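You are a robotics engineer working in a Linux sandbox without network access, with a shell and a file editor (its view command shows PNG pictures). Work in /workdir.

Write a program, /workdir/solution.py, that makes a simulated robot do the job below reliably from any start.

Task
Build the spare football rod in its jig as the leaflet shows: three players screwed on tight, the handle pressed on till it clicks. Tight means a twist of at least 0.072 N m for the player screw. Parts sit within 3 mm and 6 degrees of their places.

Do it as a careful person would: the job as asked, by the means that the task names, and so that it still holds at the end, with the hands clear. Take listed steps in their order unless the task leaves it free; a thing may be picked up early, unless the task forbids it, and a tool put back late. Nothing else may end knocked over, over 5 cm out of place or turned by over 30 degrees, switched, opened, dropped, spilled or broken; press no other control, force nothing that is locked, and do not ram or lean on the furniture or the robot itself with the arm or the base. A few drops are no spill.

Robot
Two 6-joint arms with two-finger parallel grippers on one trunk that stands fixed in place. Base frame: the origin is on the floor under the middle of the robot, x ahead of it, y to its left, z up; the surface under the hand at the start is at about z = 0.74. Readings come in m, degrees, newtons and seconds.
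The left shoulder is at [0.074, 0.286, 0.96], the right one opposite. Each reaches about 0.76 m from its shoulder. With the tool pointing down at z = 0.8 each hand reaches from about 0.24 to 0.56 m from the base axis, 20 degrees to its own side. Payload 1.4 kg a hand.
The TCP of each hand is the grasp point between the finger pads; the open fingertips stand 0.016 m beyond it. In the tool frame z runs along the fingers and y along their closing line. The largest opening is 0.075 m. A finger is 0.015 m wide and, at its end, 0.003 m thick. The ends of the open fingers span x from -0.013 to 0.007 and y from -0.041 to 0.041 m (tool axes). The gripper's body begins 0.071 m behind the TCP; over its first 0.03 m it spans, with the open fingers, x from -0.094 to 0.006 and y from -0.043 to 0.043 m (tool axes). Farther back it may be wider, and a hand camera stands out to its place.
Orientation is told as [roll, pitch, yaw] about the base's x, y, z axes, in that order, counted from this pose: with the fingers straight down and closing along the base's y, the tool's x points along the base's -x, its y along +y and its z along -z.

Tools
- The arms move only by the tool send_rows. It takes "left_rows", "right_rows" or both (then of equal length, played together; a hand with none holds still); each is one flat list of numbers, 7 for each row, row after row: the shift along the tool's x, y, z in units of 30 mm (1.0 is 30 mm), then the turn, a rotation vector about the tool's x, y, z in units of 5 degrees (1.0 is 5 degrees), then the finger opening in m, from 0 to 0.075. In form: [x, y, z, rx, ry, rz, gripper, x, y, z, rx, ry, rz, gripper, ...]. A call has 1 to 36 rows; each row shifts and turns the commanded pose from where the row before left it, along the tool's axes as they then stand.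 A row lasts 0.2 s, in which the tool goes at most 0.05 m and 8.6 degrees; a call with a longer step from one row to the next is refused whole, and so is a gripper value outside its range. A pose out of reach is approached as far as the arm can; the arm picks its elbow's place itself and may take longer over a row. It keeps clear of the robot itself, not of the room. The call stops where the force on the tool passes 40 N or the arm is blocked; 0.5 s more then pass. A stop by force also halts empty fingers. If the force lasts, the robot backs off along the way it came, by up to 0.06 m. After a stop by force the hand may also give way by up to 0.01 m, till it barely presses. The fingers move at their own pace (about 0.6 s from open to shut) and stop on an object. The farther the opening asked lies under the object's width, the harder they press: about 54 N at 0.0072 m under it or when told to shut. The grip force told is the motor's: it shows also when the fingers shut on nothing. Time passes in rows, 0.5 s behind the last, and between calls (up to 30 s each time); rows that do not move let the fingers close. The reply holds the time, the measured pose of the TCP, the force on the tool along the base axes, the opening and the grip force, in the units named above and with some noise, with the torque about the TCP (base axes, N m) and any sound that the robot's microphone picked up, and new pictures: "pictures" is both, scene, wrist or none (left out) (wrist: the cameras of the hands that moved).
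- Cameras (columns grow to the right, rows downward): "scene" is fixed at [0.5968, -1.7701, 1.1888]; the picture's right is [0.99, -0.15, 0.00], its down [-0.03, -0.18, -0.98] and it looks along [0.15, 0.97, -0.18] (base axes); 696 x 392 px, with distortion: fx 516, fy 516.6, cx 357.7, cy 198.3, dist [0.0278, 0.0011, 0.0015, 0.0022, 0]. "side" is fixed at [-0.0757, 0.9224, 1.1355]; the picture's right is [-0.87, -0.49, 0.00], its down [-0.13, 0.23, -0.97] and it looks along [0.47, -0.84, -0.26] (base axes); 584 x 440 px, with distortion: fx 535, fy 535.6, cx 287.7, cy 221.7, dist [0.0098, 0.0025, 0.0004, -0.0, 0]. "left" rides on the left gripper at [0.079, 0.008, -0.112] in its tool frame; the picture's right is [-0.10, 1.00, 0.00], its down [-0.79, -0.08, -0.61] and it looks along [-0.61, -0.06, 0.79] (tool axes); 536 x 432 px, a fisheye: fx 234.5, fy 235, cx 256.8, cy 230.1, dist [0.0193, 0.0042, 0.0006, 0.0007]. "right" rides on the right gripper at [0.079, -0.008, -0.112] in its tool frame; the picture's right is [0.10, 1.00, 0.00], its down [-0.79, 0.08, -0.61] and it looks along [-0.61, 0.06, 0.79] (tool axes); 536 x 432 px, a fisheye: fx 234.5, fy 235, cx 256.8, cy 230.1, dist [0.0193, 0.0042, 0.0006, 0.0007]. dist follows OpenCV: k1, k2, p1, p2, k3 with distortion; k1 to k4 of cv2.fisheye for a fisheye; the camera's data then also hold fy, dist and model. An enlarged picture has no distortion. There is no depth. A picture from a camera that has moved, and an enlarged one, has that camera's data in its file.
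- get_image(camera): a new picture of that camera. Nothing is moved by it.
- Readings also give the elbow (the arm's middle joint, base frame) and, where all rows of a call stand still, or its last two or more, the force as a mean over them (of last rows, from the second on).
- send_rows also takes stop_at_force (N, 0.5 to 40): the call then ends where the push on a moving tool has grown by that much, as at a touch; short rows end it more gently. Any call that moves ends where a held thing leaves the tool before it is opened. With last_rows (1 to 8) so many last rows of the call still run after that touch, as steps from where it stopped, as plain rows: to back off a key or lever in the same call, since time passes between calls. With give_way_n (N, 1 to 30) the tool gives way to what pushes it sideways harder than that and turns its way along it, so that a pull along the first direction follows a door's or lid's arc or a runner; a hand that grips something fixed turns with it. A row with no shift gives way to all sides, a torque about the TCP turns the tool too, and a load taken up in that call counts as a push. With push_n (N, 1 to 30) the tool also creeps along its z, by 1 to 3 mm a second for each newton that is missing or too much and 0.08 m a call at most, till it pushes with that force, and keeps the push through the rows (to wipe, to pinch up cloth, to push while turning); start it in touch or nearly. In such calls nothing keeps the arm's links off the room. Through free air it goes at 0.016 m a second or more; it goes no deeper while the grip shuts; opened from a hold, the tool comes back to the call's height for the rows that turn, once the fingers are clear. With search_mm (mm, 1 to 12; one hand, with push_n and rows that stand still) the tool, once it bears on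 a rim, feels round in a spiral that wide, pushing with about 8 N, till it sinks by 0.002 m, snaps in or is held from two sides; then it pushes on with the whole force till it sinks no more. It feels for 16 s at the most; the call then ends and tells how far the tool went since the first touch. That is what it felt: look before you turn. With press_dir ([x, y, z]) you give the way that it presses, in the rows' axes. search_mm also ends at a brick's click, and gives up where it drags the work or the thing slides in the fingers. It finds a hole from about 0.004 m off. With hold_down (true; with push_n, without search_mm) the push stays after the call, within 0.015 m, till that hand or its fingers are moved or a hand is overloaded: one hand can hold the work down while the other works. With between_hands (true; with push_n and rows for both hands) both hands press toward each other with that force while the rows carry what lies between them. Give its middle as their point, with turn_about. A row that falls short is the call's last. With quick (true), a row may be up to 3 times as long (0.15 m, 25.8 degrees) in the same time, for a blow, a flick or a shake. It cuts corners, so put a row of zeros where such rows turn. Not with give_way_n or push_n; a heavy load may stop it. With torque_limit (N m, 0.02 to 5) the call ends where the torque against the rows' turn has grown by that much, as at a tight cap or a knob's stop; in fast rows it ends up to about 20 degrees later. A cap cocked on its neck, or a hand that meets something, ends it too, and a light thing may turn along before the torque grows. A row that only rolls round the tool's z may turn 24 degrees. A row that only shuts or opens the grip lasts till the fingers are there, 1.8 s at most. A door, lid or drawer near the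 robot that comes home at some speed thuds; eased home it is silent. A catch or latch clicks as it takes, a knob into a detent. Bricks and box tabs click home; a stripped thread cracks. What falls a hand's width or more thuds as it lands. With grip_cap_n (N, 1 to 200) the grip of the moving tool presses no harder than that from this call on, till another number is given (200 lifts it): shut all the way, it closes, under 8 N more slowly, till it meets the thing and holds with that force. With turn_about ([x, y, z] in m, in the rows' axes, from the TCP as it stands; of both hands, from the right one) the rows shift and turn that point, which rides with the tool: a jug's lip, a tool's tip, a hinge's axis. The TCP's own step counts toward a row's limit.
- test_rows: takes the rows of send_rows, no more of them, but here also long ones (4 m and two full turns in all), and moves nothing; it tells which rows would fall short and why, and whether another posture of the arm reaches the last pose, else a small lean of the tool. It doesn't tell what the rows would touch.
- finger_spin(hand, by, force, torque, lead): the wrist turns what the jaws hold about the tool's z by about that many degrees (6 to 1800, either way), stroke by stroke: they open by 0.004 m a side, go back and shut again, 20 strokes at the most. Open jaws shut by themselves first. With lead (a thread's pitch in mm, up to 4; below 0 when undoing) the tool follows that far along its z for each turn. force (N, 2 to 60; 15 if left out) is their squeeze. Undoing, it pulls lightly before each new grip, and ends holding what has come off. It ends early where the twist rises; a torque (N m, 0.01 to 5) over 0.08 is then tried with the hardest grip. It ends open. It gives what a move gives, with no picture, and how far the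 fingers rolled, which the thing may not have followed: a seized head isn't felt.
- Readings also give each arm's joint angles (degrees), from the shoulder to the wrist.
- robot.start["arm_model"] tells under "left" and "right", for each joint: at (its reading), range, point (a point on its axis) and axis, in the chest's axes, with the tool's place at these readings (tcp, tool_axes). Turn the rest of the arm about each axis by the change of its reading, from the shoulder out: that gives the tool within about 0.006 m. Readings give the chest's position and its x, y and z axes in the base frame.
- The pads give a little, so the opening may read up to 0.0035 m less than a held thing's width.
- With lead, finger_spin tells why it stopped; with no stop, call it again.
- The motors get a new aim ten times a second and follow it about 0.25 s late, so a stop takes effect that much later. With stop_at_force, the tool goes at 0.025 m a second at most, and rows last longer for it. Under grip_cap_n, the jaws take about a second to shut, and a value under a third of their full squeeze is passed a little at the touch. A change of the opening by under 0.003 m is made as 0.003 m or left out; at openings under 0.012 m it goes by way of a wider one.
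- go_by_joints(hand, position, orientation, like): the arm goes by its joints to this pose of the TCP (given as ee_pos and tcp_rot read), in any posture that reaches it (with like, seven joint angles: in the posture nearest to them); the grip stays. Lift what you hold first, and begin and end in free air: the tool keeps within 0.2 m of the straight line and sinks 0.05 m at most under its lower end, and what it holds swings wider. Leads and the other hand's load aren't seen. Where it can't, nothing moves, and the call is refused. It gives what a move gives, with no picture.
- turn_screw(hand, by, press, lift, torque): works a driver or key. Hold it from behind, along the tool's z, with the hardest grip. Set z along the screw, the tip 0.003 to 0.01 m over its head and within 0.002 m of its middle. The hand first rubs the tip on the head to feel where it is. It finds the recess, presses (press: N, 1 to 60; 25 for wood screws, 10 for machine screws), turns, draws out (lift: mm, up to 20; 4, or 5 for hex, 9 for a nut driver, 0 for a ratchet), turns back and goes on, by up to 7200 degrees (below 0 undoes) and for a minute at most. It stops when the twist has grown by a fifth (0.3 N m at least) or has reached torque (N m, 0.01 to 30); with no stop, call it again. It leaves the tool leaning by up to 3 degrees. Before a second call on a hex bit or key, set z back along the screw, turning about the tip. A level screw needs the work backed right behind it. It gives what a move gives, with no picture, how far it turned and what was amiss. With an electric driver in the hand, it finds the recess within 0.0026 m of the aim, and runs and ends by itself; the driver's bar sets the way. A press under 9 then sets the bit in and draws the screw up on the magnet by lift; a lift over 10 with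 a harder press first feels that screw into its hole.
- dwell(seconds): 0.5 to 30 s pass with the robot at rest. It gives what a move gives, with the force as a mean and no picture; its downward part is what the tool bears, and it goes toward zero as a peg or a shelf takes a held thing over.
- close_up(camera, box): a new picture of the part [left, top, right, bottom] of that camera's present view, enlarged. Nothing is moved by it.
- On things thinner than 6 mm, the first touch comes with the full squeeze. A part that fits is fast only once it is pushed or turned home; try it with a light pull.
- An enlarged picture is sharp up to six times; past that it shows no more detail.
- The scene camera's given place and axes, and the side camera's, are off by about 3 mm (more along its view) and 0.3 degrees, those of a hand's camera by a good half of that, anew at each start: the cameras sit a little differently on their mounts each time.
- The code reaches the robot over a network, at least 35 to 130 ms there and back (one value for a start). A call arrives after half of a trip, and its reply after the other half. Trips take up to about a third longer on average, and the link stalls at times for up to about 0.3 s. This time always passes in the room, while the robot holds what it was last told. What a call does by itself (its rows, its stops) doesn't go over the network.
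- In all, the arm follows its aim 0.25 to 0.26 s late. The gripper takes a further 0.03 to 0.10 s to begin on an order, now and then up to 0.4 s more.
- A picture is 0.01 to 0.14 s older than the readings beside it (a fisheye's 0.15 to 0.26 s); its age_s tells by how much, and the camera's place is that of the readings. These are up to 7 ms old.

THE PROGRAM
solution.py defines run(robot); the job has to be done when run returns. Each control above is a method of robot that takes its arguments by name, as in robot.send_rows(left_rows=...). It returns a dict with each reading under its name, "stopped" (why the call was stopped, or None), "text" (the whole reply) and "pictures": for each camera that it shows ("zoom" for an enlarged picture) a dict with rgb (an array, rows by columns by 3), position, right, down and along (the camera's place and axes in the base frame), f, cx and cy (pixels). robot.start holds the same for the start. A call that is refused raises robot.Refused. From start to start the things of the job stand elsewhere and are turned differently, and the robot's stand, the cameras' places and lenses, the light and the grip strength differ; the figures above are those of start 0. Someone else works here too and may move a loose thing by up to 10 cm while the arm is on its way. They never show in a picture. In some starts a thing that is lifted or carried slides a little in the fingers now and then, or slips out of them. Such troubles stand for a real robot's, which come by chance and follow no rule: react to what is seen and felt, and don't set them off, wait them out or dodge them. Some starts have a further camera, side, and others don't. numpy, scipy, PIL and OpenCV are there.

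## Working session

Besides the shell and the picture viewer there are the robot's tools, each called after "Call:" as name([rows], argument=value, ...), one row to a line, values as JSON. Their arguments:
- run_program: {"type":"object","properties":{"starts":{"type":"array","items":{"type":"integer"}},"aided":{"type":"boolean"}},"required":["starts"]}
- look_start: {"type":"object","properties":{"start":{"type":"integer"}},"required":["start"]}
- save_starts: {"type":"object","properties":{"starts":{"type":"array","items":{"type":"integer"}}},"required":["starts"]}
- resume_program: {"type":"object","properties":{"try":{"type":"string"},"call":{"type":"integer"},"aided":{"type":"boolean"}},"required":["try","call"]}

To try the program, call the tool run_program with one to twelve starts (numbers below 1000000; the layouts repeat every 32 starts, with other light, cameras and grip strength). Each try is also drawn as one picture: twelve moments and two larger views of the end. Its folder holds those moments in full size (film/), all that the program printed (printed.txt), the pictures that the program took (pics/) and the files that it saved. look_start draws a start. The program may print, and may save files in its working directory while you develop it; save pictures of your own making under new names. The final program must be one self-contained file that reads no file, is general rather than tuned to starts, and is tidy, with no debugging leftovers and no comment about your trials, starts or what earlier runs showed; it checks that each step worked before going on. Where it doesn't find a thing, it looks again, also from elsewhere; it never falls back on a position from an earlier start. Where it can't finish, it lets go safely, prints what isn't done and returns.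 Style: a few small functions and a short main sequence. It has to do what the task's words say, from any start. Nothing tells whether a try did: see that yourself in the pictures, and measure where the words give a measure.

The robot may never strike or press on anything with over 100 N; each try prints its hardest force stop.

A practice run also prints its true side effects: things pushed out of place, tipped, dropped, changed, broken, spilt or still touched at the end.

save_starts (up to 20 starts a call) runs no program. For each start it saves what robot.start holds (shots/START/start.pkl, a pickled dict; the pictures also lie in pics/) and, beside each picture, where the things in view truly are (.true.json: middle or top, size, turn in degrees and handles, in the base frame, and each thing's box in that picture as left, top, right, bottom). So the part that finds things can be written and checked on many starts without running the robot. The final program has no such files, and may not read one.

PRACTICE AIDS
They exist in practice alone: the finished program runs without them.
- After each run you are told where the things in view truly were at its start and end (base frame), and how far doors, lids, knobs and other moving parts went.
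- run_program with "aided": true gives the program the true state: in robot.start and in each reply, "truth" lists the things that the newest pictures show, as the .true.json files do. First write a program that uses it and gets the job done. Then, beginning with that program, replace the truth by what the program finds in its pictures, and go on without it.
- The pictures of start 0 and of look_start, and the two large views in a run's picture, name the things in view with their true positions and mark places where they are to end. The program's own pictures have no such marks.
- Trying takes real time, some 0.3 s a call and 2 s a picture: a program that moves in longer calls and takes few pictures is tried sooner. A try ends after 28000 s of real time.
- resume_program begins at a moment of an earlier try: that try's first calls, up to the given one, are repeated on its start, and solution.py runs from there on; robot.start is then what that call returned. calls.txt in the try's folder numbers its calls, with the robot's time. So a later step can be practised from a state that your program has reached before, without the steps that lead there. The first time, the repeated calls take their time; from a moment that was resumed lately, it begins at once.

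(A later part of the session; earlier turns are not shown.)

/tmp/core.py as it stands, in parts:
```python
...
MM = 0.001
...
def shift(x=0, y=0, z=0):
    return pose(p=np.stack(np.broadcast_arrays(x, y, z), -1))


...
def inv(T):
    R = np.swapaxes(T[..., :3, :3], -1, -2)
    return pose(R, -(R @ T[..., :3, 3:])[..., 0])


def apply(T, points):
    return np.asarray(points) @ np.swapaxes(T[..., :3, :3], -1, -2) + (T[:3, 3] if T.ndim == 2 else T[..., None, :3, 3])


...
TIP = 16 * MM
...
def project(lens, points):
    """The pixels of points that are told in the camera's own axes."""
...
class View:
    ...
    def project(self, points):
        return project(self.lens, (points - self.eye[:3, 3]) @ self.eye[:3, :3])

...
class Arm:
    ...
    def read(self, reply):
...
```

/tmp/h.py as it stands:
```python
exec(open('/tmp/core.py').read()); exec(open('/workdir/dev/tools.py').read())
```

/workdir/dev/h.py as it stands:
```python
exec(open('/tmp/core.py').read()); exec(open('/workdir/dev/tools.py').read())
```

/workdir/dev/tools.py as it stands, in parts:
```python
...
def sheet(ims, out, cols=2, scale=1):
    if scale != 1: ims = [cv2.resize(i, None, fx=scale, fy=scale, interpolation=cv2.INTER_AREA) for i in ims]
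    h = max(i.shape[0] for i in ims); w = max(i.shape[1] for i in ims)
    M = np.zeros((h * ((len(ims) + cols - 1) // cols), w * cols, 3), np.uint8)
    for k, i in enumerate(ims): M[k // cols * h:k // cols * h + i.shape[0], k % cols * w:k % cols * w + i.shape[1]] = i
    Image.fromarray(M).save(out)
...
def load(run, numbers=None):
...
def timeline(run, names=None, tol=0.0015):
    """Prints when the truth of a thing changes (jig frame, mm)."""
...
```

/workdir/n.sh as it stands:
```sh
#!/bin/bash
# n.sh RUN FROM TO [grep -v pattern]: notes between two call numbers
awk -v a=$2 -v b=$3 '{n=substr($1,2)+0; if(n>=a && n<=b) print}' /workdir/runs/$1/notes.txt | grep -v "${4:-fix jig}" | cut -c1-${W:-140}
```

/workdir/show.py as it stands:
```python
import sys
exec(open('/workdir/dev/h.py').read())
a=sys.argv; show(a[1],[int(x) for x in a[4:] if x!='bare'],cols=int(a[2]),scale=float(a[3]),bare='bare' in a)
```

View /tmp/a.png

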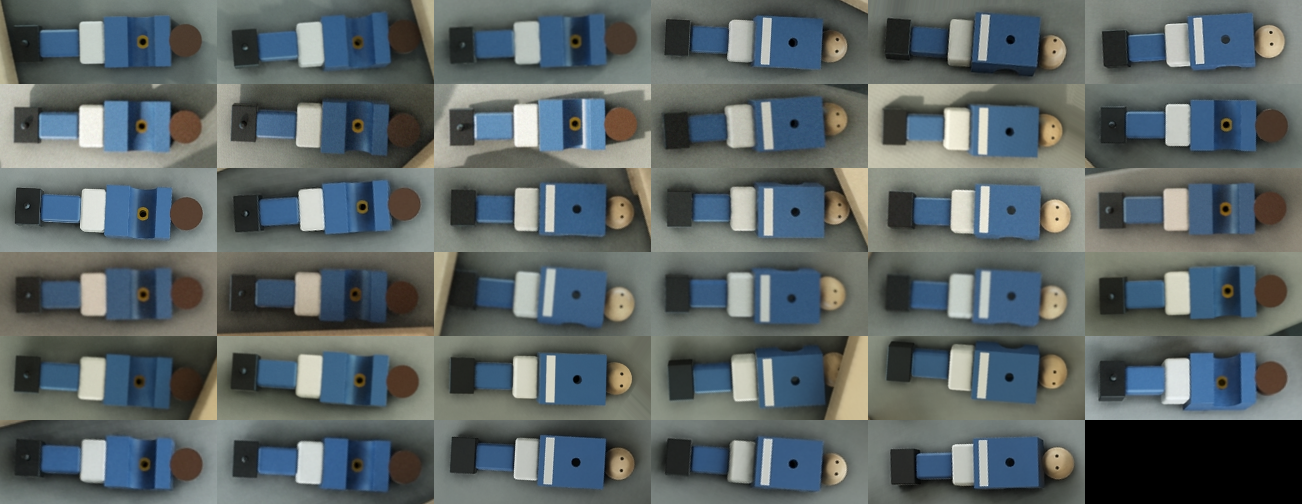

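```bash
cd /workdir && W=150 ./n.sh 032_start2 1243 1290 | head -30; W=150 ./n.sh 032_start2 1243 1811 'fix jig\|refine' | cut -c1-130
```

```text
[1243] v316 refine front 0.95 (0.1 1.1 0.5 | 0.3 -0.4 0.1) moved [ 0.1  1.1  0.5  0.3 -0.4  0.1]
[1243] v316 refine screw 0.77 (0.0 0.4 22.6 | -1.8 89.7 -1.6) moved [ 0.4  0.4  0.  -0.1 -0.3 -0. ]
[1243] END gap 0.004088466995396374
[1243] STEP 13 tightening the left screw clock 1543.3 1695.9
[1251] v317 refine front 0.70 (0.6 189.0 -0.4 | -0.1 -0.3 -0.7) moved [ 0.6 -1.  -0.4 -0.1 -0.3 -0.7]
[1251] v317 refine screw 0.59 (0.6 189.0 20.3 | -23.6 89.7 -24.3) moved [ 3.1 -1.   0.6  0.7 -0.3 -0.1]
[1251] v317 refine screw 0.38 (0.7 189.0 28.1 | -16.9 89.4 -17.6) moved [-4.7 -1.   0.7  0.7 -0.6 -0.2]
[1251] v317 refine screw 0.41 (0.6 189.0 36.0 | -18.3 88.9 -19.0) moved [-12.5  -1.    0.6   0.7  -1.   -0.3]
[1251] v317 refine screw 0.57 (0.7 189.0 20.1 | -21.0 89.6 -21.7) moved [ 3.3 -1.   0.7  0.7 -0.4 -0.1]
[1251] TROUBLE tightening the left screw no screw stands in the hole
[1255] v318 refine front 0.68 (0.6 188.9 -0.3 | -0.2 -0.3 -0.7) moved [ 0.6 -1.1 -0.3 -0.2 -0.3 -0.7]
[1255] v318 refine screw 0.61 (0.7 188.9 20.1 | -25.2 89.6 -25.9) moved [ 3.3 -1.1  0.7  0.7 -0.4 -0.2]
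[1260] STROKE left 10 80.0 -70.0 gap 2.39 0.0077 52.7 0.17 False 
[1263] v319 refine front 0.69 (-0.5 190.3 0.1 | -0.4 -0.5 -0.3) moved [-0.5  0.3  0.1 -0.4 -0.5 -0.3]
[1263] v319 refine screw 0.87 (-0.9 190.6 24.5 | -43.1 89.2 -43.5) moved [-4.1  0.6 -0.9  0.3 -0.6 -0.5]
[1266] STROKE left 10 80.0 -70.0 gap 6.36 0.0073 53.4 0.17 False 
[1269] v320 refine front 0.67 (-0.1 189.2 -0.5 | -0.1 -0.2 -0.8) moved [-0.1 -0.8 -0.5 -0.1 -0.2 -0.8]
[1269] v320 refine screw 0.82 (-0.3 189.2 22.4 | -2.8 89.7 -3.6) moved [ 1.9 -0.8 -0.3  0.8 -0.3 -0. ]
[1274] STROKE left 10 80.0 -70.0 gap 4.95 0.0077 53.1 0.17 False 
[1277] v321 refine front 0.68 (-0.1 189.3 -0.6 | -0.1 -0.1 -0.9) moved [-0.1 -0.7 -0.6 -0.1 -0.1 -1. ]
[1277] v321 refine screw 0.85 (-0.1 189.3 22.1 | 7.0 89.9 6.0) moved [ 0.8 -0.7 -0.1  0.9 -0.1  0. ]
[1282] STROKE left 10 80.0 -70.0 gap 4.72 0.0077 53.0 0.17 False 
[1285] v322 refine front 0.69 (-0.3 189.2 -0.6 | -0.1 -0.1 -1.0) moved [-0.3 -0.8 -0.6 -0.1 -0.1 -1. ]
[1285] v322 refine screw 0.89 (-0.3 189.3 21.8 | 4.6 89.8 3.6) moved [ 0.9 -0.7 -0.3  1.  -0.2  0. ]
[1290] STROKE left 10 80.0 -70.0 gap 4.34 0.0077 53.4 0.17 False 
[1243] END gap 0.004088466995396374
[1243] STEP 13 tightening the left screw clock 1543.3 1695.9
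[1251] TROUBLE tightening the left screw no screw stands in the hole
[1260] STROKE left 10 80.0 -70.0 gap 2.39 0.0077 52.7 0.17 False 
[1266] STROKE left 10 80.0 -70.0 gap 6.36 0.0073 53.4 0.17 False 
[1274] STROKE left 10 80.0 -70.0 gap 4.95 0.0077 53.1 0.17 False 
[1282] STROKE left 10 80.0 -70.0 gap 4.72 0.0077 53.0 0.17 False 
[1290] STROKE left 10 80.0 -70.0 gap 4.34 0.0077 53.4 0.17 False 
[1296] STROKE left 10 80.0 -70.0 gap 4.03 0.0077 53.1 0.17 False 
[1304] STROKE left 10 80.0 -70.0 gap 3.06 0.0077 52.9 0.17 False 
[1310] STROKE left 10 80.0 -70.0 gap 2.41 0.0077 52.7 0.17 False 
[1316] STROKE left 10 80.0 -70.0 gap 2.47 0.0077 53.0 0.17 False 
[1324] STROKE left 10 80.0 -70.0 gap 1.17 0.0077 52.8 0.17 False 
[1332] STROKE left 10 80.0 -70.0 gap 0.96 0.0077 52.6 0.17 False 
[1340] STROKE left 10 80.0 -70.0 gap 0.68 0.0075 53.1 0.17 False 
[1346] STROKE left 10 80.0 -70.0 gap 0.94 0.0073 53.5 0.17 False 
[1356] STROKE left 10 80.0 -70.0 gap 0.67 0.0075 52.7 0.17 False 
[1365] STROKE left 10 80.0 -70.0 gap 0.28 0.0075 53.2 0.17 True 
[1374] STROKE left 10 80.0 -70.0 gap 0.25 0.0075 53.0 0.17 True 
[1377] STEP 14 tightening the right screw clock 2069.1 1707.0
[1392] STROKE right 10 105.0 -45.0 gap 2.33 0.0077 53.2 0.17 False 
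[1404] STROKE right 10 105.0 -45.0 gap 2.09 0.0077 53.2 0.17 False 
[1420] STROKE right 10 105.0 -45.0 gap 2.75 0.0077 53.3 0.17 False 
[1436] STROKE right 10 105.0 -45.0 gap 3.32 0.0077 53.0 0.17 False 
[1446] STROKE right 10 105.0 -45.0 gap 2.67 0.0075 52.8 0.17 False 
[1462] STROKE right 10 105.0 -45.0 gap 2.53 0.0077 52.7 0.17 False 
[1470] STROKE right 10 105.0 -45.0 gap 2.38 0.0077 53.0 0.17 False 
[1480] STROKE right 10 105.0 -45.0 gap 2.33 0.0075 53.3 0.17 False 
[1490] STROKE right 10 105.0 -45.0 gap 1.75 0.0077 52.3 0.17 False 
[1493] TROUBLE tightening the right screw no screw stands in the hole
[1511] STROKE right 10 105.0 -45.0 gap 2.41 0.0077 52.8 0.17 False 
[1521] STROKE right 10 105.0 -45.0 gap 1.68 0.0077 52.3 0.17 False 
[1529] STROKE right 10 105.0 -45.0 gap 1.13 0.0077 53.2 0.17 False 
[1532] TROUBLE tightening the right screw no screw stands in the hole
[1539] TROUBLE tightening the right screw no screw stands in the hole
[1548] STROKE right 10 105.0 -45.0 gap 0.66 0.0077 52.8 0.17 False 
[1563] STROKE right 10 105.0 -45.0 gap 0.55 0.0075 53.0 0.17 True 
[1572] STROKE right 10 105.0 -45.0 gap 0.46 0.0075 53.1 0.17 True 
[1575] STEP 15 tightening the middle screw clock 2073.7 2510.9
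[1590] STROKE left 10 55.0 -95.0 gap 3.78 0.0077 53.2 0.17 False 
[1602] STROKE left 10 55.0 -95.0 gap 3.63 0.0077 52.6 0.17 False 
[1610] STROKE left 10 55.0 -95.0 gap 3.18 0.0077 53.2 0.17 False 
[1620] STROKE left 10 55.0 -95.0 gap 2.39 0.0077 53.0 0.17 False 
[1636] STROKE left 10 55.0 -95.0 gap 2.99 0.0077 52.7 0.17 False 
[1642] STROKE left 10 55.0 -95.0 gap 2.71 0.0077 53.1 0.17 False 
[1650] STROKE left 10 55.0 -95.0 gap 2.21 0.0077 53.1 0.17 False 
[1660] STROKE left 10 55.0 -95.0 gap 1.86 0.0077 52.4 0.17 False 
[1668] STROKE left 10 55.0 -95.0 gap 1.38 0.0077 52.7 0.17 False 
[1684] STROKE left 10 55.0 -95.0 gap 0.99 0.0077 53.0 0.17 False 
[1692] STROKE left 10 55.0 -95.0 gap 0.99 0.0077 52.6 0.17 False 
[1698] STROKE left 10 55.0 -95.0 gap 1.16 0.0077 53.1 0.17 False 
[1712] STROKE left 10 55.0 -95.0 gap 0.70 0.0075 52.6 0.17 False 
[1727] STROKE left 10 55.0 -95.0 gap 0.47 0.0075 53.6 0.17 True 
[1735] STROKE left 10 55.0 -95.0 gap 0.70 0.007 52.9 0.17 False 
[1744] STROKE left 10 55.0 -95.0 gap 0.63 0.0075 53.7 0.17 True 
[1753] STROKE left 10 55.0 -95.0 gap 0.58 0.0075 53.0 0.17 True 
[1756] STEP 16 the handle clock 2951.1 2518.9
[1770] bore 0.7477938270568849
[1770] PLAN 0.0 right handle (-117.8 -409.3 -27.0 | 0.3 -0.1 90.4) grip (13.5 -0.0 8.1 | 0.0 -20.0 180.0) 0.047 to (-0.0 -384.0 0.
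[1777] grip off [ 0.1 -0.  -1.1  0.1  0.3  0.3] q [ 12.  28. 122.  32. -21. 102.]
[1778] width 0.031
[1783] v375 fix end 0.87 (-4.9 -1.7 -0.8 | 0.3 -0.0 0.8) moved [-4.9 -1.7 -0.8  0.3 -0.   0.8]
[1783] bore 0.7724448204040524
[1783] bore in hand True
[1784] v376 fix end 0.86 (-0.6 -0.0 1.8 | 0.4 -0.0 0.1) moved [-0.6 -0.   1.8  0.4 -0.   0.1]
[1784] line 0 [ 1.6  0.9 21.  -0.1 -0.1 -0.6] [51.6  0.3 21.1] (-9.7 -0.2 12.7 | 179.7 19.8 -0.3)
[1786] v377 fix end 0.86 (2.2 -0.1 -1.8 | -0.4 0.1 -0.3) moved [ 2.2 -0.1 -1.8 -0.4  0.1 -0.3]
[1786] line 1 [ 1.8  0.4 -0.9 -0.1 -0.1  0.1] [51.8  0.5 -0.8] (-9.6 -0.2 12.6 | 179.5 19.9 -0.4)
[1789] v378 fix end 0.85 (-0.0 0.1 -1.2 | -0.2 0.0 -0.0) moved [-0.   0.1 -1.2 -0.2  0.  -0. ]
[1789] line 2 [ 0.4 -0.5  0.4 -0.1 -0.6 -0.2] [50.4 -0.7  0.9] (-9.5 -0.2 12.6 | 179.3 20.0 -0.3)
[1792] v379 fix end 0.87 (-0.7 0.2 0.5 | 0.1 0.0 0.1) moved [-0.7  0.2  0.5  0.1  0.   0.1]
[1792] line 3 [-1.8  0.5  0.4  0.4 -0.3 -0.4] [48.2  0.1  0.6] (-9.7 -0.1 12.7 | 179.5 20.0 -0.3)
[1793] PUSH 0 [-48.9  -0.4   1.7   0.5  -0.3  -0.2] [2.2, 1.2, -1.5] 
[1794] PUSH 2 [-38.1  -1.2   0.2   0.   -1.6   0.3] [1.4, 0.1, 0.3] 
[1795] PUSH 2 [-29.9   0.7   0.7   0.2  -1.6   0.4] [-5.7, -2.3, -2.0] 
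[1796] PUSH 2 [-22.5   1.    0.6   0.2  -1.5   0.4] [-3.3, -2.0, -1.7] 
[1797] PUSH 2 [-15.2   1.    0.7   0.3  -1.4   0.4] [-3.8, -2.6, -2.0] 
[1798] PUSH 2 [-8.3  0.   0.7  0.3 -1.3  0.4] [-3.3, -1.9, -1.1] 
[1799] PUSH 2 [-1.1  0.9  0.3  0.3 -1.4  0.4] [-5.8, -4.5, -0.6] 
[1800] PUSH 2 [ 1.2  0.9  0.7  0.5 -0.9 -0.1] [-4.0, -3.6, -0.9] 
[1801] PUSH 2 [ 1.3  0.8  0.8  0.4 -0.8 -0. ] [-3.7, -3.2, -1.5] 
[1802] PUSH 4 [ 2.6  0.6  1.3  0.5 -0.7 -0.3] [-1.7, -5.2, -0.9] 
[1803] PUSH 6 [ 3.9  1.5  1.6  0.8 -0.7 -0.5] [0.4, -6.3, -1.4] 
[1804] PUSH 8 [ 5.1  1.6  1.5  0.7 -0.8 -0.5] [1.4, -8.4, -1.5] 
[1805] HEARD snap
[1805] PUSH 10 [ 6.5  1.3  1.5  0.7 -1.  -0.4] [-0.3, -11.7, -2.0] snap
[1807] PUSH 0 [ 2.6  2.3  0.7  0.9  0.  -0.3] [-3.1, -0.8, -1.2] snap
[1808] v380 fix end 0.85 (-1.9 2.8 -0.5 | -0.2 0.1 0.0) moved [-1.9  2.8 -0.5 -0.2  0.1  0. ]
[1808] END [ 0.1  0.4  0.1  0.6 -0.6 -0.3]
[1811] STEP 17 taking the hands clear clock 2957.3 3032.0
```

```bash
cd /workdir && W=150 ./n.sh 032_start3 632 900 'fix jig\|peck\|refine screw' | cut -c1-150 | head -90; python3 -c "
exec(open('/workdir/dev/h.py').read())
timeline('032_start3',['screw'],0.004)" | cut -c1-80 | head -30
```

```text
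[632] v151 refine front 0.74 (-0.3 189.9 0.5 | -0.1 0.5 -0.4) moved [-0.3 -0.1  0.5 -0.1  0.5 -0.4]
[632] END [-0.3 -0.1  0.5 -0.1  0.5 -0.4] astray 0.5
[632] STEP 8 the right front half clock 879.5 830.1
[637] v152 refine front 0.77 (-72.4 -499.4 -44.2 | 0.1 -1.0 -15.6) moved [ 0.2  1.7 -0.2  0.1 -1.   0.4]
[637] PLAN 0.0 right front (-72.4 -499.4 -44.2 | 0.1 -1.0 -15.6) grip (-18.4 0.0 21.5 | 0.0 -5.0 0.0) 0.046 to (0.0 -190.0 0.0 | 0.0 0.0 0.0) True
[641] v153 refine front 0.00 (-72.8 -500.2 -43.9 | -0.0 -0.8 -16.9) moved [-0.2 -0.9  0.3 -0.2  0.2 -1.3]
[641] v153 near front 0.00 (-68.6 -502.3 -44.0 | 0.0 0.0 -64.0) moved [  4.4  -1.8   0.2  -0.5   0.9 -48.4]
[641] TROUBLE the right front half it is not where it was
[647] v154 refine front 0.02 (-72.2 -500.4 -44.5 | 0.2 -1.2 -16.6) moved [ 0.4 -0.9 -0.2  0.1 -0.2 -1. ]
[647] v154 near front 0.06 (-93.1 -519.3 -44.0 | 0.0 0.0 40.0) moved [-14.6 -24.7   0.5   0.4   1.   55.6]
[650] v155 refine front 0.02 (-71.3 -498.8 -44.2 | 0.1 -1.0 -16.0) moved [ 0.8  0.9  0.  -0.  -0.  -0.4]
[650] v155 near front 0.77 (-109.6 -537.3 -44.0 | 0.0 0.0 -16.0) moved [-25.7 -46.5   0.8  -0.1   1.   -0.4]
[650] v155 refine front 0.77 (-110.6 -537.4 -43.9 | -0.2 -0.3 -16.3) moved [-1.  -0.4  0.1 -0.2 -0.3 -0.3]
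[650] PLAN 0.6 right front (-110.6 -537.4 -43.9 | -0.2 -0.3 -16.3) grip (-18.4 0.0 21.5 | 0.0 -5.0 0.0) 0.046 to (0.0 -190.0 0.0 | 0.0 0.0 0.0) True
[654] v156 refine front 0.97 (-110.4 -538.1 -43.1 | -0.5 -0.1 -16.5) moved [ 0.4 -0.5  0.8 -0.3  0.2 -0.3]
[656] v157 refine front 0.93 (-110.8 -538.0 -43.4 | -0.7 0.2 -16.1) moved [-0.4 -0.  -0.2 -0.2  0.3  0.4]
[659] grip off [ 0.4  0.  -0.8 -0.   0.   0.3] q [-28.  29. 123.  23.   1.  -9.]
[660] width 0.0291
[665] v158 refine front 0.84 (2.0 -190.9 29.7 | 0.1 0.3 -0.3) moved [ 0.7  0.4  0.9  0.4 -0.2 -0.2]
[667] v159 refine front 0.84 (-2.2 -189.4 9.2 | 1.5 0.9 0.7) moved [-0.9  0.6  0.2  1.   0.6  0.8]
[667] seen 0 [-1.9  0.  10.   1.4  0.9  0.5] astray 6.1
[669] v160 refine front 0.82 (-0.9 -189.8 1.3 | 0.9 2.3 0.5) moved [-1.   0.2  0.1  0.4  2.2  0.1]
[669] seen 1 [-0.3 -0.9  1.5  0.9  2.2  0.4] astray 2.2
[672] v161 refine front 0.82 (-3.9 -192.2 5.7 | -1.8 1.0 -1.3) moved [-0.8 -1.1  0.7 -1.9  0.5 -1.5]
[672] seen 2 [-3.9 -2.5  6.  -1.8  1.  -1.4] astray 4.5
[675] v162 refine front 0.83 (3.4 -188.0 5.5 | 1.5 -0.6 0.5) moved [ 1.5  0.8 -1.5  1.  -0.5  1. ]
[675] seen 3 [ 3.7  1.5  5.7  1.5 -0.6  0.7] astray 7.1
[678] v163 refine front 0.78 (-1.7 -190.5 1.3 | 0.6 0.6 0.7) moved [-0.4  0.2  0.3  0.4  0.6  0.4]
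[678] seen 4 [-1.7  0.   1.1  0.6  0.5  0.6] astray 1.5
[682] v164 refine front 0.76 (-2.8 -190.5 2.3 | -0.3 1.4 -0.5) moved [-2.8 -0.5  2.3 -0.3  1.4 -0.5]
[682] END [-2.8 -0.5  2.3 -0.3  1.4 -0.5] astray 2.3
[682] TROUBLE the right front half it does not lie in its nest
[686] v165 refine front 0.68 (-1.6 -190.3 1.4 | -0.4 2.8 0.4) moved [ 1.2  0.3 -0.8 -0.1  1.4  0.9]
[686] PLAN 0.7 right front (-1.6 -190.3 1.4 | -0.4 2.8 0.4) grip (-19.8 0.0 21.8 | 0.0 -10.0 0.0) 0.046 to (0.0 -190.0 0.0 | 0.0 0.0 0.0) True
[690] v166 refine front 0.79 (-2.2 -190.7 2.4 | -0.5 1.3 -0.7) moved [-0.6 -0.4  1.  -0.1 -1.5 -1.2]
[692] v167 refine front 0.75 (-1.1 -190.6 -0.1 | 0.4 0.5 0.1) moved [ 1.1  0.1 -2.4  0.9 -0.8  0.9]
[695] grip off [ 0.6 -0.6  0.1 -0.3  0.4  0.1] q [27. 40. 91. 40. -3. 29.]
[696] width 0.0293
[700] v168 refine front 0.86 (1.2 -190.2 30.7 | -0.2 -0.5 -1.1) moved [-0.   0.4  0.4 -0.5 -0.5 -0.9]
[703] v169 refine front 0.86 (-1.9 -187.4 10.0 | -0.6 0.3 -0.2) moved [ 0.1 -0.3  0.1 -0.4 -0.  -0.3]
[703] seen 0 [-1.7  2.4 10.2 -0.6  0.4  0. ] astray 7.1
[705] v170 refine front 0.85 (-0.7 -189.6 -0.7 | 0.6 0.3 0.2) moved [-0.3  0.4 -0.   0.5  0.1  0.5]
[705] seen 1 [-0.5 -0.2 -0.4  0.6  0.3  0.3] astray 0.7
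[709] v171 refine front 0.81 (-0.2 -190.3 -0.2 | -0.0 0.1 0.0) moved [-0.2 -0.3 -0.2 -0.   0.1  0. ]
[709] END [-0.2 -0.3 -0.2 -0.   0.1  0. ] astray 0.4
[709] STEP 9 the middle front half clock 885.2 977.0
[712] v172 refine front 0.84 (-171.3 -285.4 -44.8 | -0.2 0.3 155.2) moved [ 1.2 -0.6 -0.8 -0.2  0.3  3.2]
[712] PLAN 7.5 right front (-171.3 -285.4 -44.8 | -0.2 0.3 155.2) grip (-15.6 -0.0 21.5 | 0.0 -5.0 180.0) 0.046 to (-140.0 -140.0 -44.0 | 0.0 0.0 -90.
[716] v173 refine front 0.95 (-170.0 -285.4 -43.5 | -0.1 0.0 155.4) moved [-1.2 -0.5  1.3  0.1 -0.3  0.2]
[718] v174 refine front 0.95 (-170.1 -285.4 -43.6 | 0.0 -0.0 155.4) moved [ 0.1  0.1 -0.1  0.1 -0.  -0. ]
[721] grip off [ 0.4 -0.2  0.4 -0.2  0.4  0. ] q [ 18.  21. 137.  18.  -2.  45.]
[722] width 0.029
[734] v175 refine front 0.73 (-140.0 -140.0 -43.1 | 0.1 -0.8 -89.9) moved [ 0.  -0.   0.9  0.1 -0.8  0.1]
[734] PLAN 0.0 left front (-140.0 -140.0 -43.1 | 0.1 -0.8 -89.9) grip (-18.4 0.0 21.5 | 0.0 -5.0 0.0) 0.046 to (0.0 0.0 0.0 | 0.0 0.0 0.0) True
[743] v176 refine front 0.95 (-140.9 -141.7 -40.9 | -0.2 -0.6 -89.6) moved [ 1.7 -0.9  2.2 -0.3  0.2  0.3]
[745] v177 refine front 0.97 (-141.1 -141.5 -41.0 | -0.2 -0.4 -90.0) moved [-0.2 -0.1 -0.1 -0.   0.2 -0.3]
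[748] grip off [-0.2  0.4  0.4 -0.  -0.2  0.1] q [-57.  47.  88.  39.  -4.  35.]
[749] width 0.0291
[754] v178 refine front 0.82 (0.0 1.4 25.8 | 1.0 0.1 0.8) moved [ 0.5  0.3 -0.7  0.7  0.   0.6]
[757] v179 refine front 0.78 (-1.1 2.0 10.3 | 1.2 0.1 0.5) moved [-1.1  0.3  1.1  0.4  0.4  0.2]
[757] seen 0 [-0.6  2.9 10.6  1.3 -0.   0.3] astray 8.1
[759] v180 refine front 0.75 (0.3 -0.6 0.1 | 0.0 0.2 -0.0) moved [ 0.2  0.  -0.4 -0.1  0.3  0. ]
[759] seen 1 [ 0.3 -0.6  0.3  0.1  0.1 -0.1] astray 0.7
[763] v181 refine front 0.76 (0.3 -0.6 -0.2 | -0.1 -0.2 -0.5) moved [ 0.3 -0.6 -0.2 -0.1 -0.2 -0.5]
[763] END [ 0.3 -0.6 -0.2 -0.1 -0.2 -0.5] astray 0.8
[763] STEP 10 setting the left screw clock 1056.2 1021.2
[768] v182 near screw 0.76 (-108.5 -410.5 -39.2 | -0.0 4.3 92.0) moved [-0.5  0.  -0.   0.   0.   0. ]
[768] PLAN 1.0 right screw (-108.5 -410.5 -39.2 | -0.0 4.3 92.0) grip (-0.8 0.0 11.9 | 0.0 36.4 180.0) 0.021 to (0.0 190.0 45.0 | 135.0 90.0 0.0) True
[772] v183 near screw 0.91 (-105.9 -409.9 -39.2 | 0.0 4.3 96.0) moved [ 0.5 -2.6  0.  -0.3  0.   4. ]
[774] v184 near screw 0.89 (-105.9 -410.4 -39.2 | 0.0 4.3 96.0) moved [-0.5  0.1 -0.   0.   0.   0. ]
[777] grip off [ 0.5  0.5 -1.9 -0.3  0.6  0.4] q [-28.  44. 114.  41.  27.  55.]
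[778] width 0.0075
[785] v185 refine front 0.76 (0.7 189.4 0.2 | -0.2 0.4 -0.1) moved [ 0.7 -0.6  0.2 -0.2  0.4 -0.1]
[785] tip [ 1.   0.3 16.3] hold (-5.3 0.6 11.1 | -177.6 -37.9 -3.9)
[787] v186 refine front 0.68 (0.6 189.4 0.3 | -0.2 0.2 -0.1) moved [ 0.6 -0.6  0.3 -0.2  0.2 -0.1]
[787] tip [-0.9 -0.7  1.3] hold (-4.0 0.7 11.7 | -177.0 -37.4 -5.0)
[790] deep [ -1.5  -2.1 -19.1  -0.7  -0.   -0.1]
[794] v187 refine front 0.73 (0.9 189.8 0.9 | -0.2 0.1 -0.2) moved [ 0.9 -0.2  0.9 -0.2  0.1 -0.2]
[794] END gap 0.004061128810838857
[794] STEP 11 setting the right screw clock 1063.7 1110.6
[797] v188 near screw 0.85 (-172.6 -406.4 -39.2 | 0.0 4.3 -172.0) moved [-1.1 -0.9 -0.1  0.   0.   0. ]
[797] PLAN 1.0 right screw (-172.6 -406.4 -39.2 | 0.0 4.3 -172.0) grip (-0.8 0.0 11.9 | 0.0 36.4 180.0) 0.021 to (0.0 -190.0 45.0 | -135.0 90.0 0.0) T
[801] v189 near screw 0.92 (-172.1 -407.4 -39.2 | 0.0 4.3 -172.0) moved [-0.4  1.1 -0.   0.   0.   0. ]
[803] v190 near screw 0.91 (-171.6 -407.9 -39.2 | 0.0 4.3 -172.0) moved [-0.4  0.6 -0.   0.   0.   0. ]
[804] grip off [ 5.1  0.7 -8.1 -0.1  0.5 -0.1] q [ -1.  48. 107.  58.  -4.  -4.]
[805] width 0.0
[805] TROUBLE setting the right screw the fingers did not shut on it
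[811] v191 near screw 0.83 (-172.8 -403.9 -39.2 | 0.0 4.3 -168.0) moved [ 1.3 -4.2 -9.6 -0.3  0.   4. ]
[811] PLAN 1.6 right screw (-172.8 -403.9 -39.2 | 0.0 4.3 -168.0) grip (-0.8 0.0 11.9 | 0.0 36.4 180.0) 0.021 to (0.0 -190.0 45.0 | -135.0 90.0 0.0) T
[815] v192 near screw 0.90 (-172.3 -404.4 -39.2 | 0.0 4.3 -168.0) moved [-0.4  0.6 -0.   0.   0.   0. ]
v0 [1] player screw [-160. -210.  -41.] 143.0 {'tilt': 85, 'foot_top_z': [0.736,
v0 [1] player screw [-188. -410.  -41.] 117.0 {'tilt': 85, 'foot_top_z': [0.736,
v0 [1] player screw [-108. -394.  -41.] 166.0 {'tilt': 85, 'foot_top_z': [0.736,
v0 [1] screw block [ -60. -330.  -34.] -90.0 {'tilt': 0, 'foot_top_z': [0.74, 0.
v0 [1] electric cross screwdriver [  55. -481.  115.] 0.0 {'tilt': 0, 'foot_top_
v0 [1] electric cross screwdriver shaft [  55. -480.   11.] None {'moves': 'turn
v3 [8] cross screwdriver [-37. 394. -29.] -17.0 {'tilt': 0, 'foot_top_z': [0.74,
v185 [785] player screw [  2. 192.  45.] -122.0 {'tilt': 5, 'foot_top_z': [0.813
v186 [787] player screw [  1. 191.  31.] -123.0 {'tilt': 1, 'foot_top_z': [0.8, 
v187 [794] player screw [  0. 190.   7.] -121.0 {'tilt': 0, 'foot_top_z': [0.775
v194 [825] screw block [ -57. -343.  -34.] -89.0 {'tilt': 0, 'foot_top_z': [0.74
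v197 [863] player screw [-141. -198.  -41.] -135.0 {'tilt': 85, 'foot_top_z': [0
v200 [877] player screw [   0. -189.   41.] 120.0 {'tilt': 3, 'foot_top_z': [0.8
v201 [879] player screw [   0. -191.   31.] 120.0 {'tilt': 3, 'foot_top_z': [0.7
v202 [881] player screw [   4. -191.   30.] 119.0 {'tilt': 3, 'foot_top_z': [0.7
v204 [888] player screw [   1. -193.   36.] 120.0 {'tilt': 2, 'foot_top_z': [0.8
v219 [930] player screw [  -4. -188.   30.] 119.0 {'tilt': 10, 'foot_top_z': [0.
v220 [943] player screw [-116. -265.  -41.] -126.0 {'tilt': 85, 'foot_top_z': [0
v227 [964] player screw [   4. -196.   30.] 119.0 {'tilt': 2, 'foot_top_z': [0.7
v237 [990] player screw [   0. -196.   29.] 118.0 {'tilt': 8, 'foot_top_z': [0.7
v266 [1095] player screw [-112. -266.  -41.] -142.0 {'tilt': 85, 'foot_top_z': [
v297 [1196] player screw [   8. -196.   30.] 88.0 {'tilt': 8, 'foot_top_z': [0.7
```

```bash
cd /workdir && for s in 0 1 2 3 4 10; do echo "== $s"; grep -E "^\[[0-9]+\]    (sblock|tblock|driver|handle|leaflet|rrod)" runs/032_start$s/notes.txt | cut -c5-80 | tr '\n' ' '; echo; done; python3 - <<'EOF'
import json,glob
for n in range(12):
    th={}
    for f in glob.glob(f'/workdir/shots/{n}/pics/*.true.json')+glob.glob(f'/workdir/shots/{n}/*.true.json'):
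        j=json.load(open(f)); j=j if isinstance(j,list) else j.get('things',j)
        for t in j: th[t['name']]=t
    print(n,[(k[:12],th[k].get('centre'),th[k].get('yaw')) for k in th if k in('screw block','tool block','cross screwdriver')])
EOF
```

```text
== 0
    handle (56.0 -330.0 -28.5 | 0.0 0.0 69.0)     driver (-65.5 364.5 -29.0 | 0.0 0.0 21.0)     tblock (53.0 -481.5 26.0 | 0.0 0.0 0.0)     sblock (-59.5 -330.0 -24.0 | 0.0 0.0 177.0)     rrod (156.5 91.5 -22.0 | 0.0 0.0 89.5)     leaflet (242.0 13.5 -44.0 | 0.0 0.0 -5.0) 
== 1
    handle (33.5 -372.0 -28.5 | 0.0 0.0 108.0)     driver (-71.5 352.5 -29.0 | 0.0 0.0 0.0)     tblock (53.0 -486.0 26.0 | 0.0 0.0 3.0)     sblock (-44.5 -262.5 -24.0 | 0.0 0.0 90.0)     rrod (132.5 133.5 -22.0 | 0.0 0.0 95.0)     leaflet (213.5 16.5 -44.0 | 0.0 0.0 -1.0) 
== 2
    handle (23.0 -301.5 -28.5 | 0.0 0.0 69.0)     driver (-68.5 388.5 -29.0 | 0.0 0.0 -12.0)     tblock (41.0 -502.5 26.0 | 0.0 0.0 144.0)     sblock (-59.5 -330.0 -24.0 | 0.0 0.0 177.0)     rrod (146.0 88.5 -22.0 | 0.0 0.0 89.5)     leaflet (222.5 3.0 -44.0 | 0.0 0.0 7.0) 
== 3
    handle (74.0 -325.5 -28.5 | 0.0 0.0 84.0)     driver (-92.5 408.0 -29.0 | 0.0 0.0 -15.0)     tblock (53.0 -480.0 26.0 | 0.0 0.0 177.0)     sblock (-58.0 -330.0 -24.0 | 0.0 0.0 177.0)     rrod (131.0 7.5 -22.0 | 0.0 0.0 92.0)     leaflet (174.5 30.0 -44.0 | 0.0 0.0 0.0) 
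== 4
    handle (59.0 -327.0 -28.5 | 0.0 0.0 117.0)     driver (-46.0 394.5 -29.0 | 0.0 0.0 -12.0)     tblock (51.5 -486.0 26.0 | 0.0 0.0 0.0)     sblock (-61.0 -331.5 -24.0 | 0.0 0.0 0.0)     rrod (150.5 66.0 -22.0 | 0.0 0.0 89.5)     leaflet (218.0 0.0 -44.0 | 0.0 0.0 -5.0) 
== 10
    handle (56.0 -364.5 -28.5 | 0.0 0.0 90.0)     driver (48.5 366.0 -29.0 | 0.0 0.0 18.0)     tblock (48.5 -486.0 26.0 | 0.0 0.0 0.0)     sblock (-61.0 -330.0 -24.0 | 0.0 0.0 177.0)     rrod (123.5 10.5 -22.0 | 0.0 0.0 90.5)     leaflet (219.5 0.0 -44.0 | 0.0 0.0 -4.0) 
0 [('screw block', [0.435, -0.29, 0.75], -90.0), ('tool block', [0.55, -0.44, 0.775], 0.0)]
1 [('screw block', [0.435, -0.14, 0.75], -90.0), ('tool block', [0.55, -0.29, 0.775], 0.0)]
2 [('screw block', [0.435, -0.19, 0.75], -90.0), ('tool block', [0.55, -0.34, 0.775], 0.0)]
3 [('screw block', [0.385, -0.24, 0.75], -90.0), ('tool block', [0.5, -0.39, 0.775], 0.0)]
4 [('screw block', [0.435, -0.24, 0.75], -90.0), ('cross screwd', [0.505, 0.474, 0.755], -11.0), ('tool block', [0.55, -0.39, 0.775], 0.0)]
5 [('screw block', [0.435, -0.09, 0.75], -90.0), ('tool block', [0.55, -0.24, 0.775], 0.0)]
6 [('screw block', [0.435, -0.24, 0.75], -90.0), ('tool block', [0.55, -0.39, 0.775], 0.0)]
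7 [('screw block', [0.435, -0.14, 0.75], -90.0), ('cross screwd', [0.478, 0.537, 0.755], 20.0)]
8 [('screw block', [0.435, -0.24, 0.75], -90.0), ('cross screwd', [0.49, 0.481, 0.755], -23.0), ('tool block', [0.55, -0.39, 0.775], 0.0)]
9 [('screw block', [0.435, -0.29, 0.75], -90.0), ('cross screwd', [0.536, 0.419, 0.755], -6.0)]
10 [('screw block', [0.485, -0.24, 0.75], -90.0), ('tool block', [0.6, -0.39, 0.775], 0.0)]
11 [('screw block', [0.485, -0.24, 0.75], -90.0), ('tool block', [0.6, -0.39, 0.775], 0.0)]
```

```bash
cd /workdir && cat > /tmp/t1.py <<'EOF'
exec(open('/workdir/dev/h.py').read())
M=pickle.load(open('/workdir/runs/032_start3/moves.pkl','rb'))
blk=apply(shift(-.06,-.33,-.024),np.array([(x,y,0) for x in (-20,0,20) for y in (-50,-35,-20)])*MM)
for m in M:
    if 800<=m['n']<=820 and m['hand']=='right':
        T=m['tool']; print(m['n'],(apply(T,TIP*Z)*1000).round(),m['force'],m['width'])
        if m['n'] in (804,818): print((apply(inv(T),blk)*1000).round())
EOF
python3 /tmp/t1.py; python3 show.py 032_start3 2 1 190 194 bare; python3 -c "
from PIL import Image
im=Image.open('/workdir/start0/pics/000_side.png'); print(im.size)"
```

```text
800 [-181. -407.  -11.] [-0.4, 0.2, 0.7] 0.0207
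802 [-182. -407.  -23.] [-1.9, 0.3, 2.5] 0.0207
804 [-180. -408.  -31.] [-3.0, -1.0, 10.8] 0.0205
[[ -83.   14.  -46.]
 [ -85.   29.  -47.]
 [ -87.   44.  -48.]
 [-100.   11.  -56.]
 [-102.   26.  -57.]
 [-104.   41.  -58.]
 [-117.    9.  -67.]
 [-119.   23.  -68.]
 [-120.   38.  -69.]]
805 [-181. -408.  -31.] [-2.1, 0.9, 9.0] 0.0
806 [-180. -409.  -31.] [-1.9, 0.1, 9.9] 0.0211
808 [-184. -410.   -3.] [0.4, 0.7, -1.7] 0.0211
810 [-144. -415.   45.] [1.8, 0.0, -0.8] 0.0211
813 [-181. -405.  -11.] [-1.0, -0.8, 1.4] 0.0211
814 [-181. -404.  -11.] [-2.5, 0.0, 0.1] 0.0211
816 [-182. -405.  -24.] [-0.4, 0.0, 0.9] 0.0211
818 [-181. -405.  -30.] [-3.7, -2.2, 10.9] 0.0208
[[ -83.    3.  -46.]
 [ -86.   18.  -47.]
 [ -89.   33.  -49.]
 [-100.   -1.  -56.]
 [-102.   14.  -58.]
 [-105.   28.  -60.]
 [-116.   -5.  -67.]
 [-119.    9.  -69.]
 [-122.   24.  -70.]]
819 [-180. -405.  -31.] [-1.3, -0.6, 10.2] 0.0
820 [-180. -404.  -31.] [-2.3, 0.7, 10.2] 0.0208
(584, 440)
```

```bash
cd /workdir && W=120 ./n.sh 032_start3 863 935 'fix jig' | cut -c1-125 | sed 's/moved.*//' | head -90;  python3 -c "
exec(open('/workdir/dev/h.py').read())
timeline('032_start3',['front'],0.001)" | cut -c1-80 | tail -12
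```

```text
[863] v197 near screw 0.90 (-147.6 -184.0 -39.2 | 0.0 4.4 -64.0) 
[863] PLAN 0.0 right screw (-147.6 -184.0 -39.2 | 0.0 4.4 -64.0) grip (-1.7 0.0 11.7 | 0.0 39.3 180.0) 0.021 to (0.0 -19
[867] v198 near screw 0.90 (-148.6 -182.0 -39.2 | 0.0 4.4 -64.0) 
[869] v199 near screw 0.91 (-148.6 -182.5 -39.2 | 0.0 4.4 -64.0) 
[870] grip off [ 1.4  1.1 -1.7 -0.2  0.  -0. ] q [ 62.  52. 100.  51. -27. -46.]
[871] width 0.0077
[877] v200 refine screw 0.60 (-0.5 -189.8 57.9 | 89.6 89.0 -135.4) 
[877] v200 refine front 0.71 (-0.4 -190.7 -0.1 | 0.0 0.1 -0.2) 
[877] tip [-1.   1.3 12.3] hold (-6.0 -0.7 10.5 | -178.9 -39.8 -1.7)
[878] peck 0 [-0.9  0.1  2.4 -0.1 -0.1 -0.1] miss [-0.5  0.1 -0.4]
[879] v201 refine screw 0.61 (-1.4 -190.5 48.2 | -122.9 89.7 11.9) 
[879] v201 refine front 0.73 (-0.4 -190.7 -0.0 | 0.2 -0.1 -0.1) 
[879] tip [-1.2  0.2  3.1] hold (-6.7 -0.7 9.9 | -179.1 -39.8 -1.4)
[880] peck 1 [ 2.5  0.2  1.1 -0.6 -0.8 -0.1] miss [0.5 0.2 2.6]
[881] v202 refine screw 0.64 (1.8 -190.3 44.3 | -144.3 89.3 -9.3) 
[881] v202 refine front 0.71 (-0.1 -190.8 -0.2 | 0.2 0.2 0.2) 
[881] tip [1.9 1.1 0. ] hold (-5.4 -0.7 11.1 | -179.3 -39.4 -1.1)
[882] peck 2 [ 0.9  0.5 -0.2 -0.  -0.4  0.1] miss [0.7 0.4 3.6]
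[883] v203 refine screw 0.61 (2.4 -190.3 44.4 | 96.9 88.0 -128.0) 
[883] v203 refine front 0.74 (0.2 -191.0 -0.2 | 0.4 -0.0 -0.1) 
[883] tip [0.5 0.4 0. ] hold (-5.6 0.5 11.1 | -177.4 -39.3 -4.0)
[884] peck 3 [-2.3 -0.1 -5.2  0.   0.2  0.2] miss [0.  0.4 2.8]
[885] deep [-0.8 -0.3 -5.6 -0.1 -0.3  0.1]
[888] v204 refine screw 0.61 (0.1 -192.6 53.1 | 176.2 88.4 -48.7) 
[888] v204 refine front 0.74 (0.0 -192.7 0.2 | 0.3 -0.1 -1.4) 
[888] tip [0.5 0.1 6.9] hold (-6.0 0.7 11.3 | -177.3 -40.6 -4.1)
[889] peck 4 [ 0.5  2.1 -1.1  0.3 -0.1 -0.1] miss [0.1 1.  3.4]
[890] v205 refine screw 0.58 (0.4 -191.2 43.5 | -82.9 88.6 51.9) 
[890] v205 refine front 0.75 (0.2 -193.1 -0.4 | 0.3 -0.0 -1.3) 
[890] tip [-0.8  3.6  0. ] hold (-5.7 0.5 11.7 | -178.3 -40.6 -2.7)
[891] peck 5 [-1.1  0.1 -5.4  0.5  0.2 -0.1] miss [-0.1  0.9  2.6]
[892] deep [ 0.  -0.1 -5.8  0.4 -0.1 -0. ]
[895] v206 refine screw 0.61 (0.8 -196.5 52.0 | 176.3 88.1 -48.8) 
[895] v206 refine front 0.73 (0.4 -194.0 0.8 | 0.9 -0.5 -1.9) 
[895] tip [ 1.4 -2.3  5.5] hold (-6.7 0.3 11.7 | -178.1 -42.7 -2.9)
[896] peck 6 [-0.4  1.  -1.1  0.7 -0.   0. ] miss [-0.3  1.2  3.3]
[897] v207 refine screw 0.57 (-0.2 -193.8 43.4 | -95.3 89.7 39.7) 
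[897] v207 refine front 0.76 (0.4 -193.9 -0.2 | 1.3 0.1 -1.7) 
[897] tip [-2.2  1.4  0. ] hold (-5.9 0.3 12.6 | -177.8 -43.3 -3.3)
[898] peck 7 [ 1.8 -0.2  0.   0.5 -0.2 -0.1] miss [0.1 1.  4.1]
[899] v208 refine screw 0.72 (4.0 -196.3 44.0 | -110.8 88.8 24.1) 
[899] v208 refine front 0.78 (0.5 -193.5 0.1 | 1.5 0.2 -1.5) 
[899] tip [ 2.  -0.5  0. ] hold (-6.1 0.2 12.7 | -178.5 -43.9 -2.4)
[900] peck 8 [-1.5 -0.8 -4.6  0.1  0.5 -0. ] miss [-0.2  0.6  3.3]
[901] deep [-1.  -0.8 -6.6  0.2  0.2 -0.1]
[904] v209 refine screw 0.78 (1.7 -197.3 52.7 | -93.7 89.3 41.2) 
[904] v209 refine front 0.71 (0.2 -193.5 0.7 | 2.3 -0.0 -2.0) 
[904] tip [ 1.6 -2.6  6.5] hold (-6.9 -0.1 12.4 | -179.4 -44.2 -1.1)
[905] peck 9 [-0.3 -0.4 -1.2  0.9  0.2 -0.1] miss [-0.3  0.7  3.7]
[906] v210 refine screw 0.57 (0.0 -195.2 43.6 | -2.2 89.2 132.7) 
[906] v210 refine front 0.73 (0.3 -193.7 -0.0 | 1.3 0.1 -1.7) 
[906] tip [-2.4  0.8  0. ] hold (-6.4 0.0 12.9 | -178.9 -44.2 -1.8)
[907] peck 10 [ 0.8  0.6 -0.3  0.2 -0.2  0.2] miss [-0.2  0.9  4.3]
[908] v211 refine screw 0.63 (3.3 -195.1 43.8 | -97.8 88.6 37.4) 
[908] v211 refine front 0.75 (0.4 -193.6 -0.1 | 0.9 0.1 -1.7) 
[908] tip [1.4 1.  0. ] hold (-6.5 0.2 13.0 | 180.0 -44.4 -0.2)
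[909] peck 11 [-0.6 -0.9 -5.8 -0.2 -0.  -0.2] miss [-0.5  0.7  3.1]
[910] deep [ 0.8 -0.7 -6.2 -0.2 -0.4 -0. ]
[913] v212 refine screw 0.72 (3.2 -197.0 50.5 | -174.1 88.0 -39.2) 
[913] v212 refine front 0.74 (-0.0 -193.2 0.8 | 0.5 -0.4 -1.8) 
[913] tip [ 3.8 -4.1  4. ] hold (-6.9 -0.0 13.4 | -179.9 -45.9 -0.3)
[914] peck 12 [-0.4 -0.1 -2.4 -0.1 -0.1  0.1] miss [-0.5  0.9  3.3]
[915] v213 refine screw 0.64 (-1.1 -194.1 43.2 | -96.7 87.7 38.4) 
[915] v213 refine front 0.70 (0.1 -193.5 -0.3 | 0.3 0.1 -1.4) 
[915] tip [-2.1  1.9  0. ] hold (-6.9 -0.7 13.5 | 177.7 -46.0 2.9)
[916] peck 13 [-1.7 -2.1 -0.5  0.3  0.  -0.1] miss [-0.8  0.3  3.9]
[917] v214 refine screw 0.67 (0.4 -197.6 43.1 | 69.2 89.4 -155.9) 
[917] v214 refine front 0.71 (0.1 -193.5 -0.4 | 0.4 0.1 -1.5) 
[917] tip [-2.1 -2.4  0. ] hold (-6.9 -0.7 13.7 | 178.5 -46.0 1.8)
[918] peck 14 [0.5 1.1 0.1 0.2 0.5 0.1] miss [-0.6  0.4  4.6]
[919] v215 refine screw 0.73 (2.8 -194.5 43.5 | -58.6 89.1 76.5) 
[919] v215 refine front 0.71 (0.1 -193.1 -0.1 | 0.3 0.0 -1.5) 
[919] tip [0.5 1.1 0. ] hold (-6.9 -0.8 13.8 | 177.5 -46.0 3.2)
[920] peck 15 [-1.6 -0.9 -0.2  0.   0.7  0.1] miss [-1.2  0.1  4.9]
[921] v216 refine screw 0.61 (1.3 -196.1 43.6 | 71.7 89.0 -153.2) 
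[921] v216 refine front 0.71 (0.0 -193.2 -0.1 | 0.2 0.2 -1.3) 
[921] tip [-1.1 -1.   0. ] hold (-7.1 -0.8 13.8 | 178.0 -46.2 2.6)
[922] peck 16 [ 2.3  1.2  0.2  0.2 -0.1  0. ] miss [-1.   0.4  5.3]
[923] v217 refine screw 0.62 (4.7 -194.0 42.4 | -102.4 88.9 32.6) 
[923] v217 refine front 0.72 (0.2 -193.3 -0.1 | 0.2 0.1 -1.2) 
[923] tip [0.5 3.9 0. ] hold (-6.2 -0.5 14.8 | 177.2 -46.5 3.7)
[924] peck 17 [ 0.2  0.2 -5.6  0.2  0.1 -0.1] miss [-0.9  0.6  3.8]
[925] deep [ 1.1  0.1 -6.2  0.2 -0.2 -0.1]
[928] v218 refine screw 0.66 (4.7 -198.6 51.5 | -21.2 89.6 113.6) 
[928] v218 refine front 0.72 (0.1 -192.8 0.5 | 0.7 0.0 -1.5) 
[928] tip [ 4.1 -5.4  5.3] hold (-7.0 -0.9 14.0 | 177.1 -46.1 3.7)
[929] peck 18 [-1.8  0.9 -2.4 -0.2  0.6  0.4] miss [-1.5  0.6  3.8]
[930] v219 refine screw 0.66 (-1.6 -192.3 43.1 | 38.3 89.3 173.7) 
[930] v219 refine front 0.74 (0.2 -193.4 -0.3 | 0.3 0.1 -1.2) 
[930] tip [-4.2  3.2  0. ] hold (-7.1 -1.1 14.0 | 177.0 -45.9 3.9)
v179 [757] player front half [-20.   2.  17.] -90.0 {'tilt': 1, 'foot_top_z': [0
v180 [759] player front half [-20.  -1.   7.] -91.0 {'tilt': 1, 'foot_top_z': [0
v181 [763] player front half [-20.  -0.   7.] -91.0 {'tilt': 0, 'foot_top_z': [0
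v187 [794] player front half [-19. 191.   7.] -90.0 {'tilt': 0, 'foot_top_z': [0
v202 [881] player front half [ -20. -191.    7.] -90.0 {'tilt': 0, 'foot_top_z':
v206 [895] player front half [-20. 191.   7.] -90.0 {'tilt': 0, 'foot_top_z': [0
v206 [895] player front half [ -20. -193.    8.] -92.0 {'tilt': 1, 'foot_top_z':
v207 [897] player front half [ -20. -193.    7.] -92.0 {'tilt': 1, 'foot_top_z':
v233 [979] player front half [ -19. -193.    7.] -92.0 {'tilt': 1, 'foot_top_z':
v249 [1044] player front half [ -19. -193.    8.] -92.0 {'tilt': 2, 'foot_top_z'
v288 [1169] player front half [ -19. -192.    7.] -92.0 {'tilt': 0, 'foot_top_z'
v303 [1209] player front half [-19.  -0.   7.] -90.0 {'tilt': 0, 'foot_top_z': [
```

```bash
cd /workdir && cat > /tmp/t1.py <<'EOF'
exec(open('/workdir/dev/h.py').read())
ims=[]
for run,ks in (('032_start0',[111,112,113,114,122,123]),('032_start3',[200,201,202,203,204,205])):
    L=load(run,ks)
    for k in ks:
        r=L[k]; it=[i for i in r['items'] if i[1]=='screw'][-1]; T=r['eye']@inv(it[2])@it[4]; v=r['view']
        c=v.project(apply(T,15*MM*X)).astype(int)
        print(k,[(t['centre'],t['tilt']) for t in r['truth'] if t['name']=='player screw' and t['tilt']<60 and t['centre'][2]>.8], (apply(it[4],15.5*MM*X)*1000).round(1))
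        a=cv2.resize(v.lens['rgb'],None,fx=3,fy=3,interpolation=cv2.INTER_CUBIC)
        for u in v.project(apply(T,[(0,0,0),(.031,0,0)])): cv2.drawMarker(a,tuple(int(x) for x in (u+.5)*3),(0,255,0),0,8,1)
        a=cv2.copyMakeBorder(a,300,300,300,300,0); ims.append(a[c[1]*3+300-200:c[1]*3+300+200,c[0]*3+300-105:c[0]*3+300+105])
sheet(ims,'/tmp/a.png',6)
EOF
python3 /tmp/t1.py
```

```text
111 [([0.507, 0.239, 0.832], 47)] [  1.7 188.7  53.8]
112 [([0.507, 0.241, 0.816], 46)] [  1.1 188.5  38. ]
113 [([0.506, 0.242, 0.806], 47)] [ -0.  190.   25.5]
114 [([0.506, 0.242, 0.807], 46)] [  2.6 192.   23.6]
122 [([0.494, 0.232, 0.824], 6)] [ -0.8 190.9  42. ]
123 [([0.496, 0.23, 0.814], 2)] [  0.4 188.2  30.8]
200 [([0.445, -0.099, 0.825], 3)] [  -0.7 -189.9   42.4]
201 [([0.445, -0.101, 0.815], 3)] [  -1.3 -190.5   32.7]
202 [([0.449, -0.101, 0.814], 3)] [   2.  -190.3   28.8]
203 [([0.448, -0.101, 0.814], 3)] [   2.1 -190.7   28.9]
204 [([0.446, -0.103, 0.82], 2)] [   0.4 -192.9   37.6]
205 [([0.446, -0.101, 0.813], 1)] [   0.6 -190.9   28. ]
```

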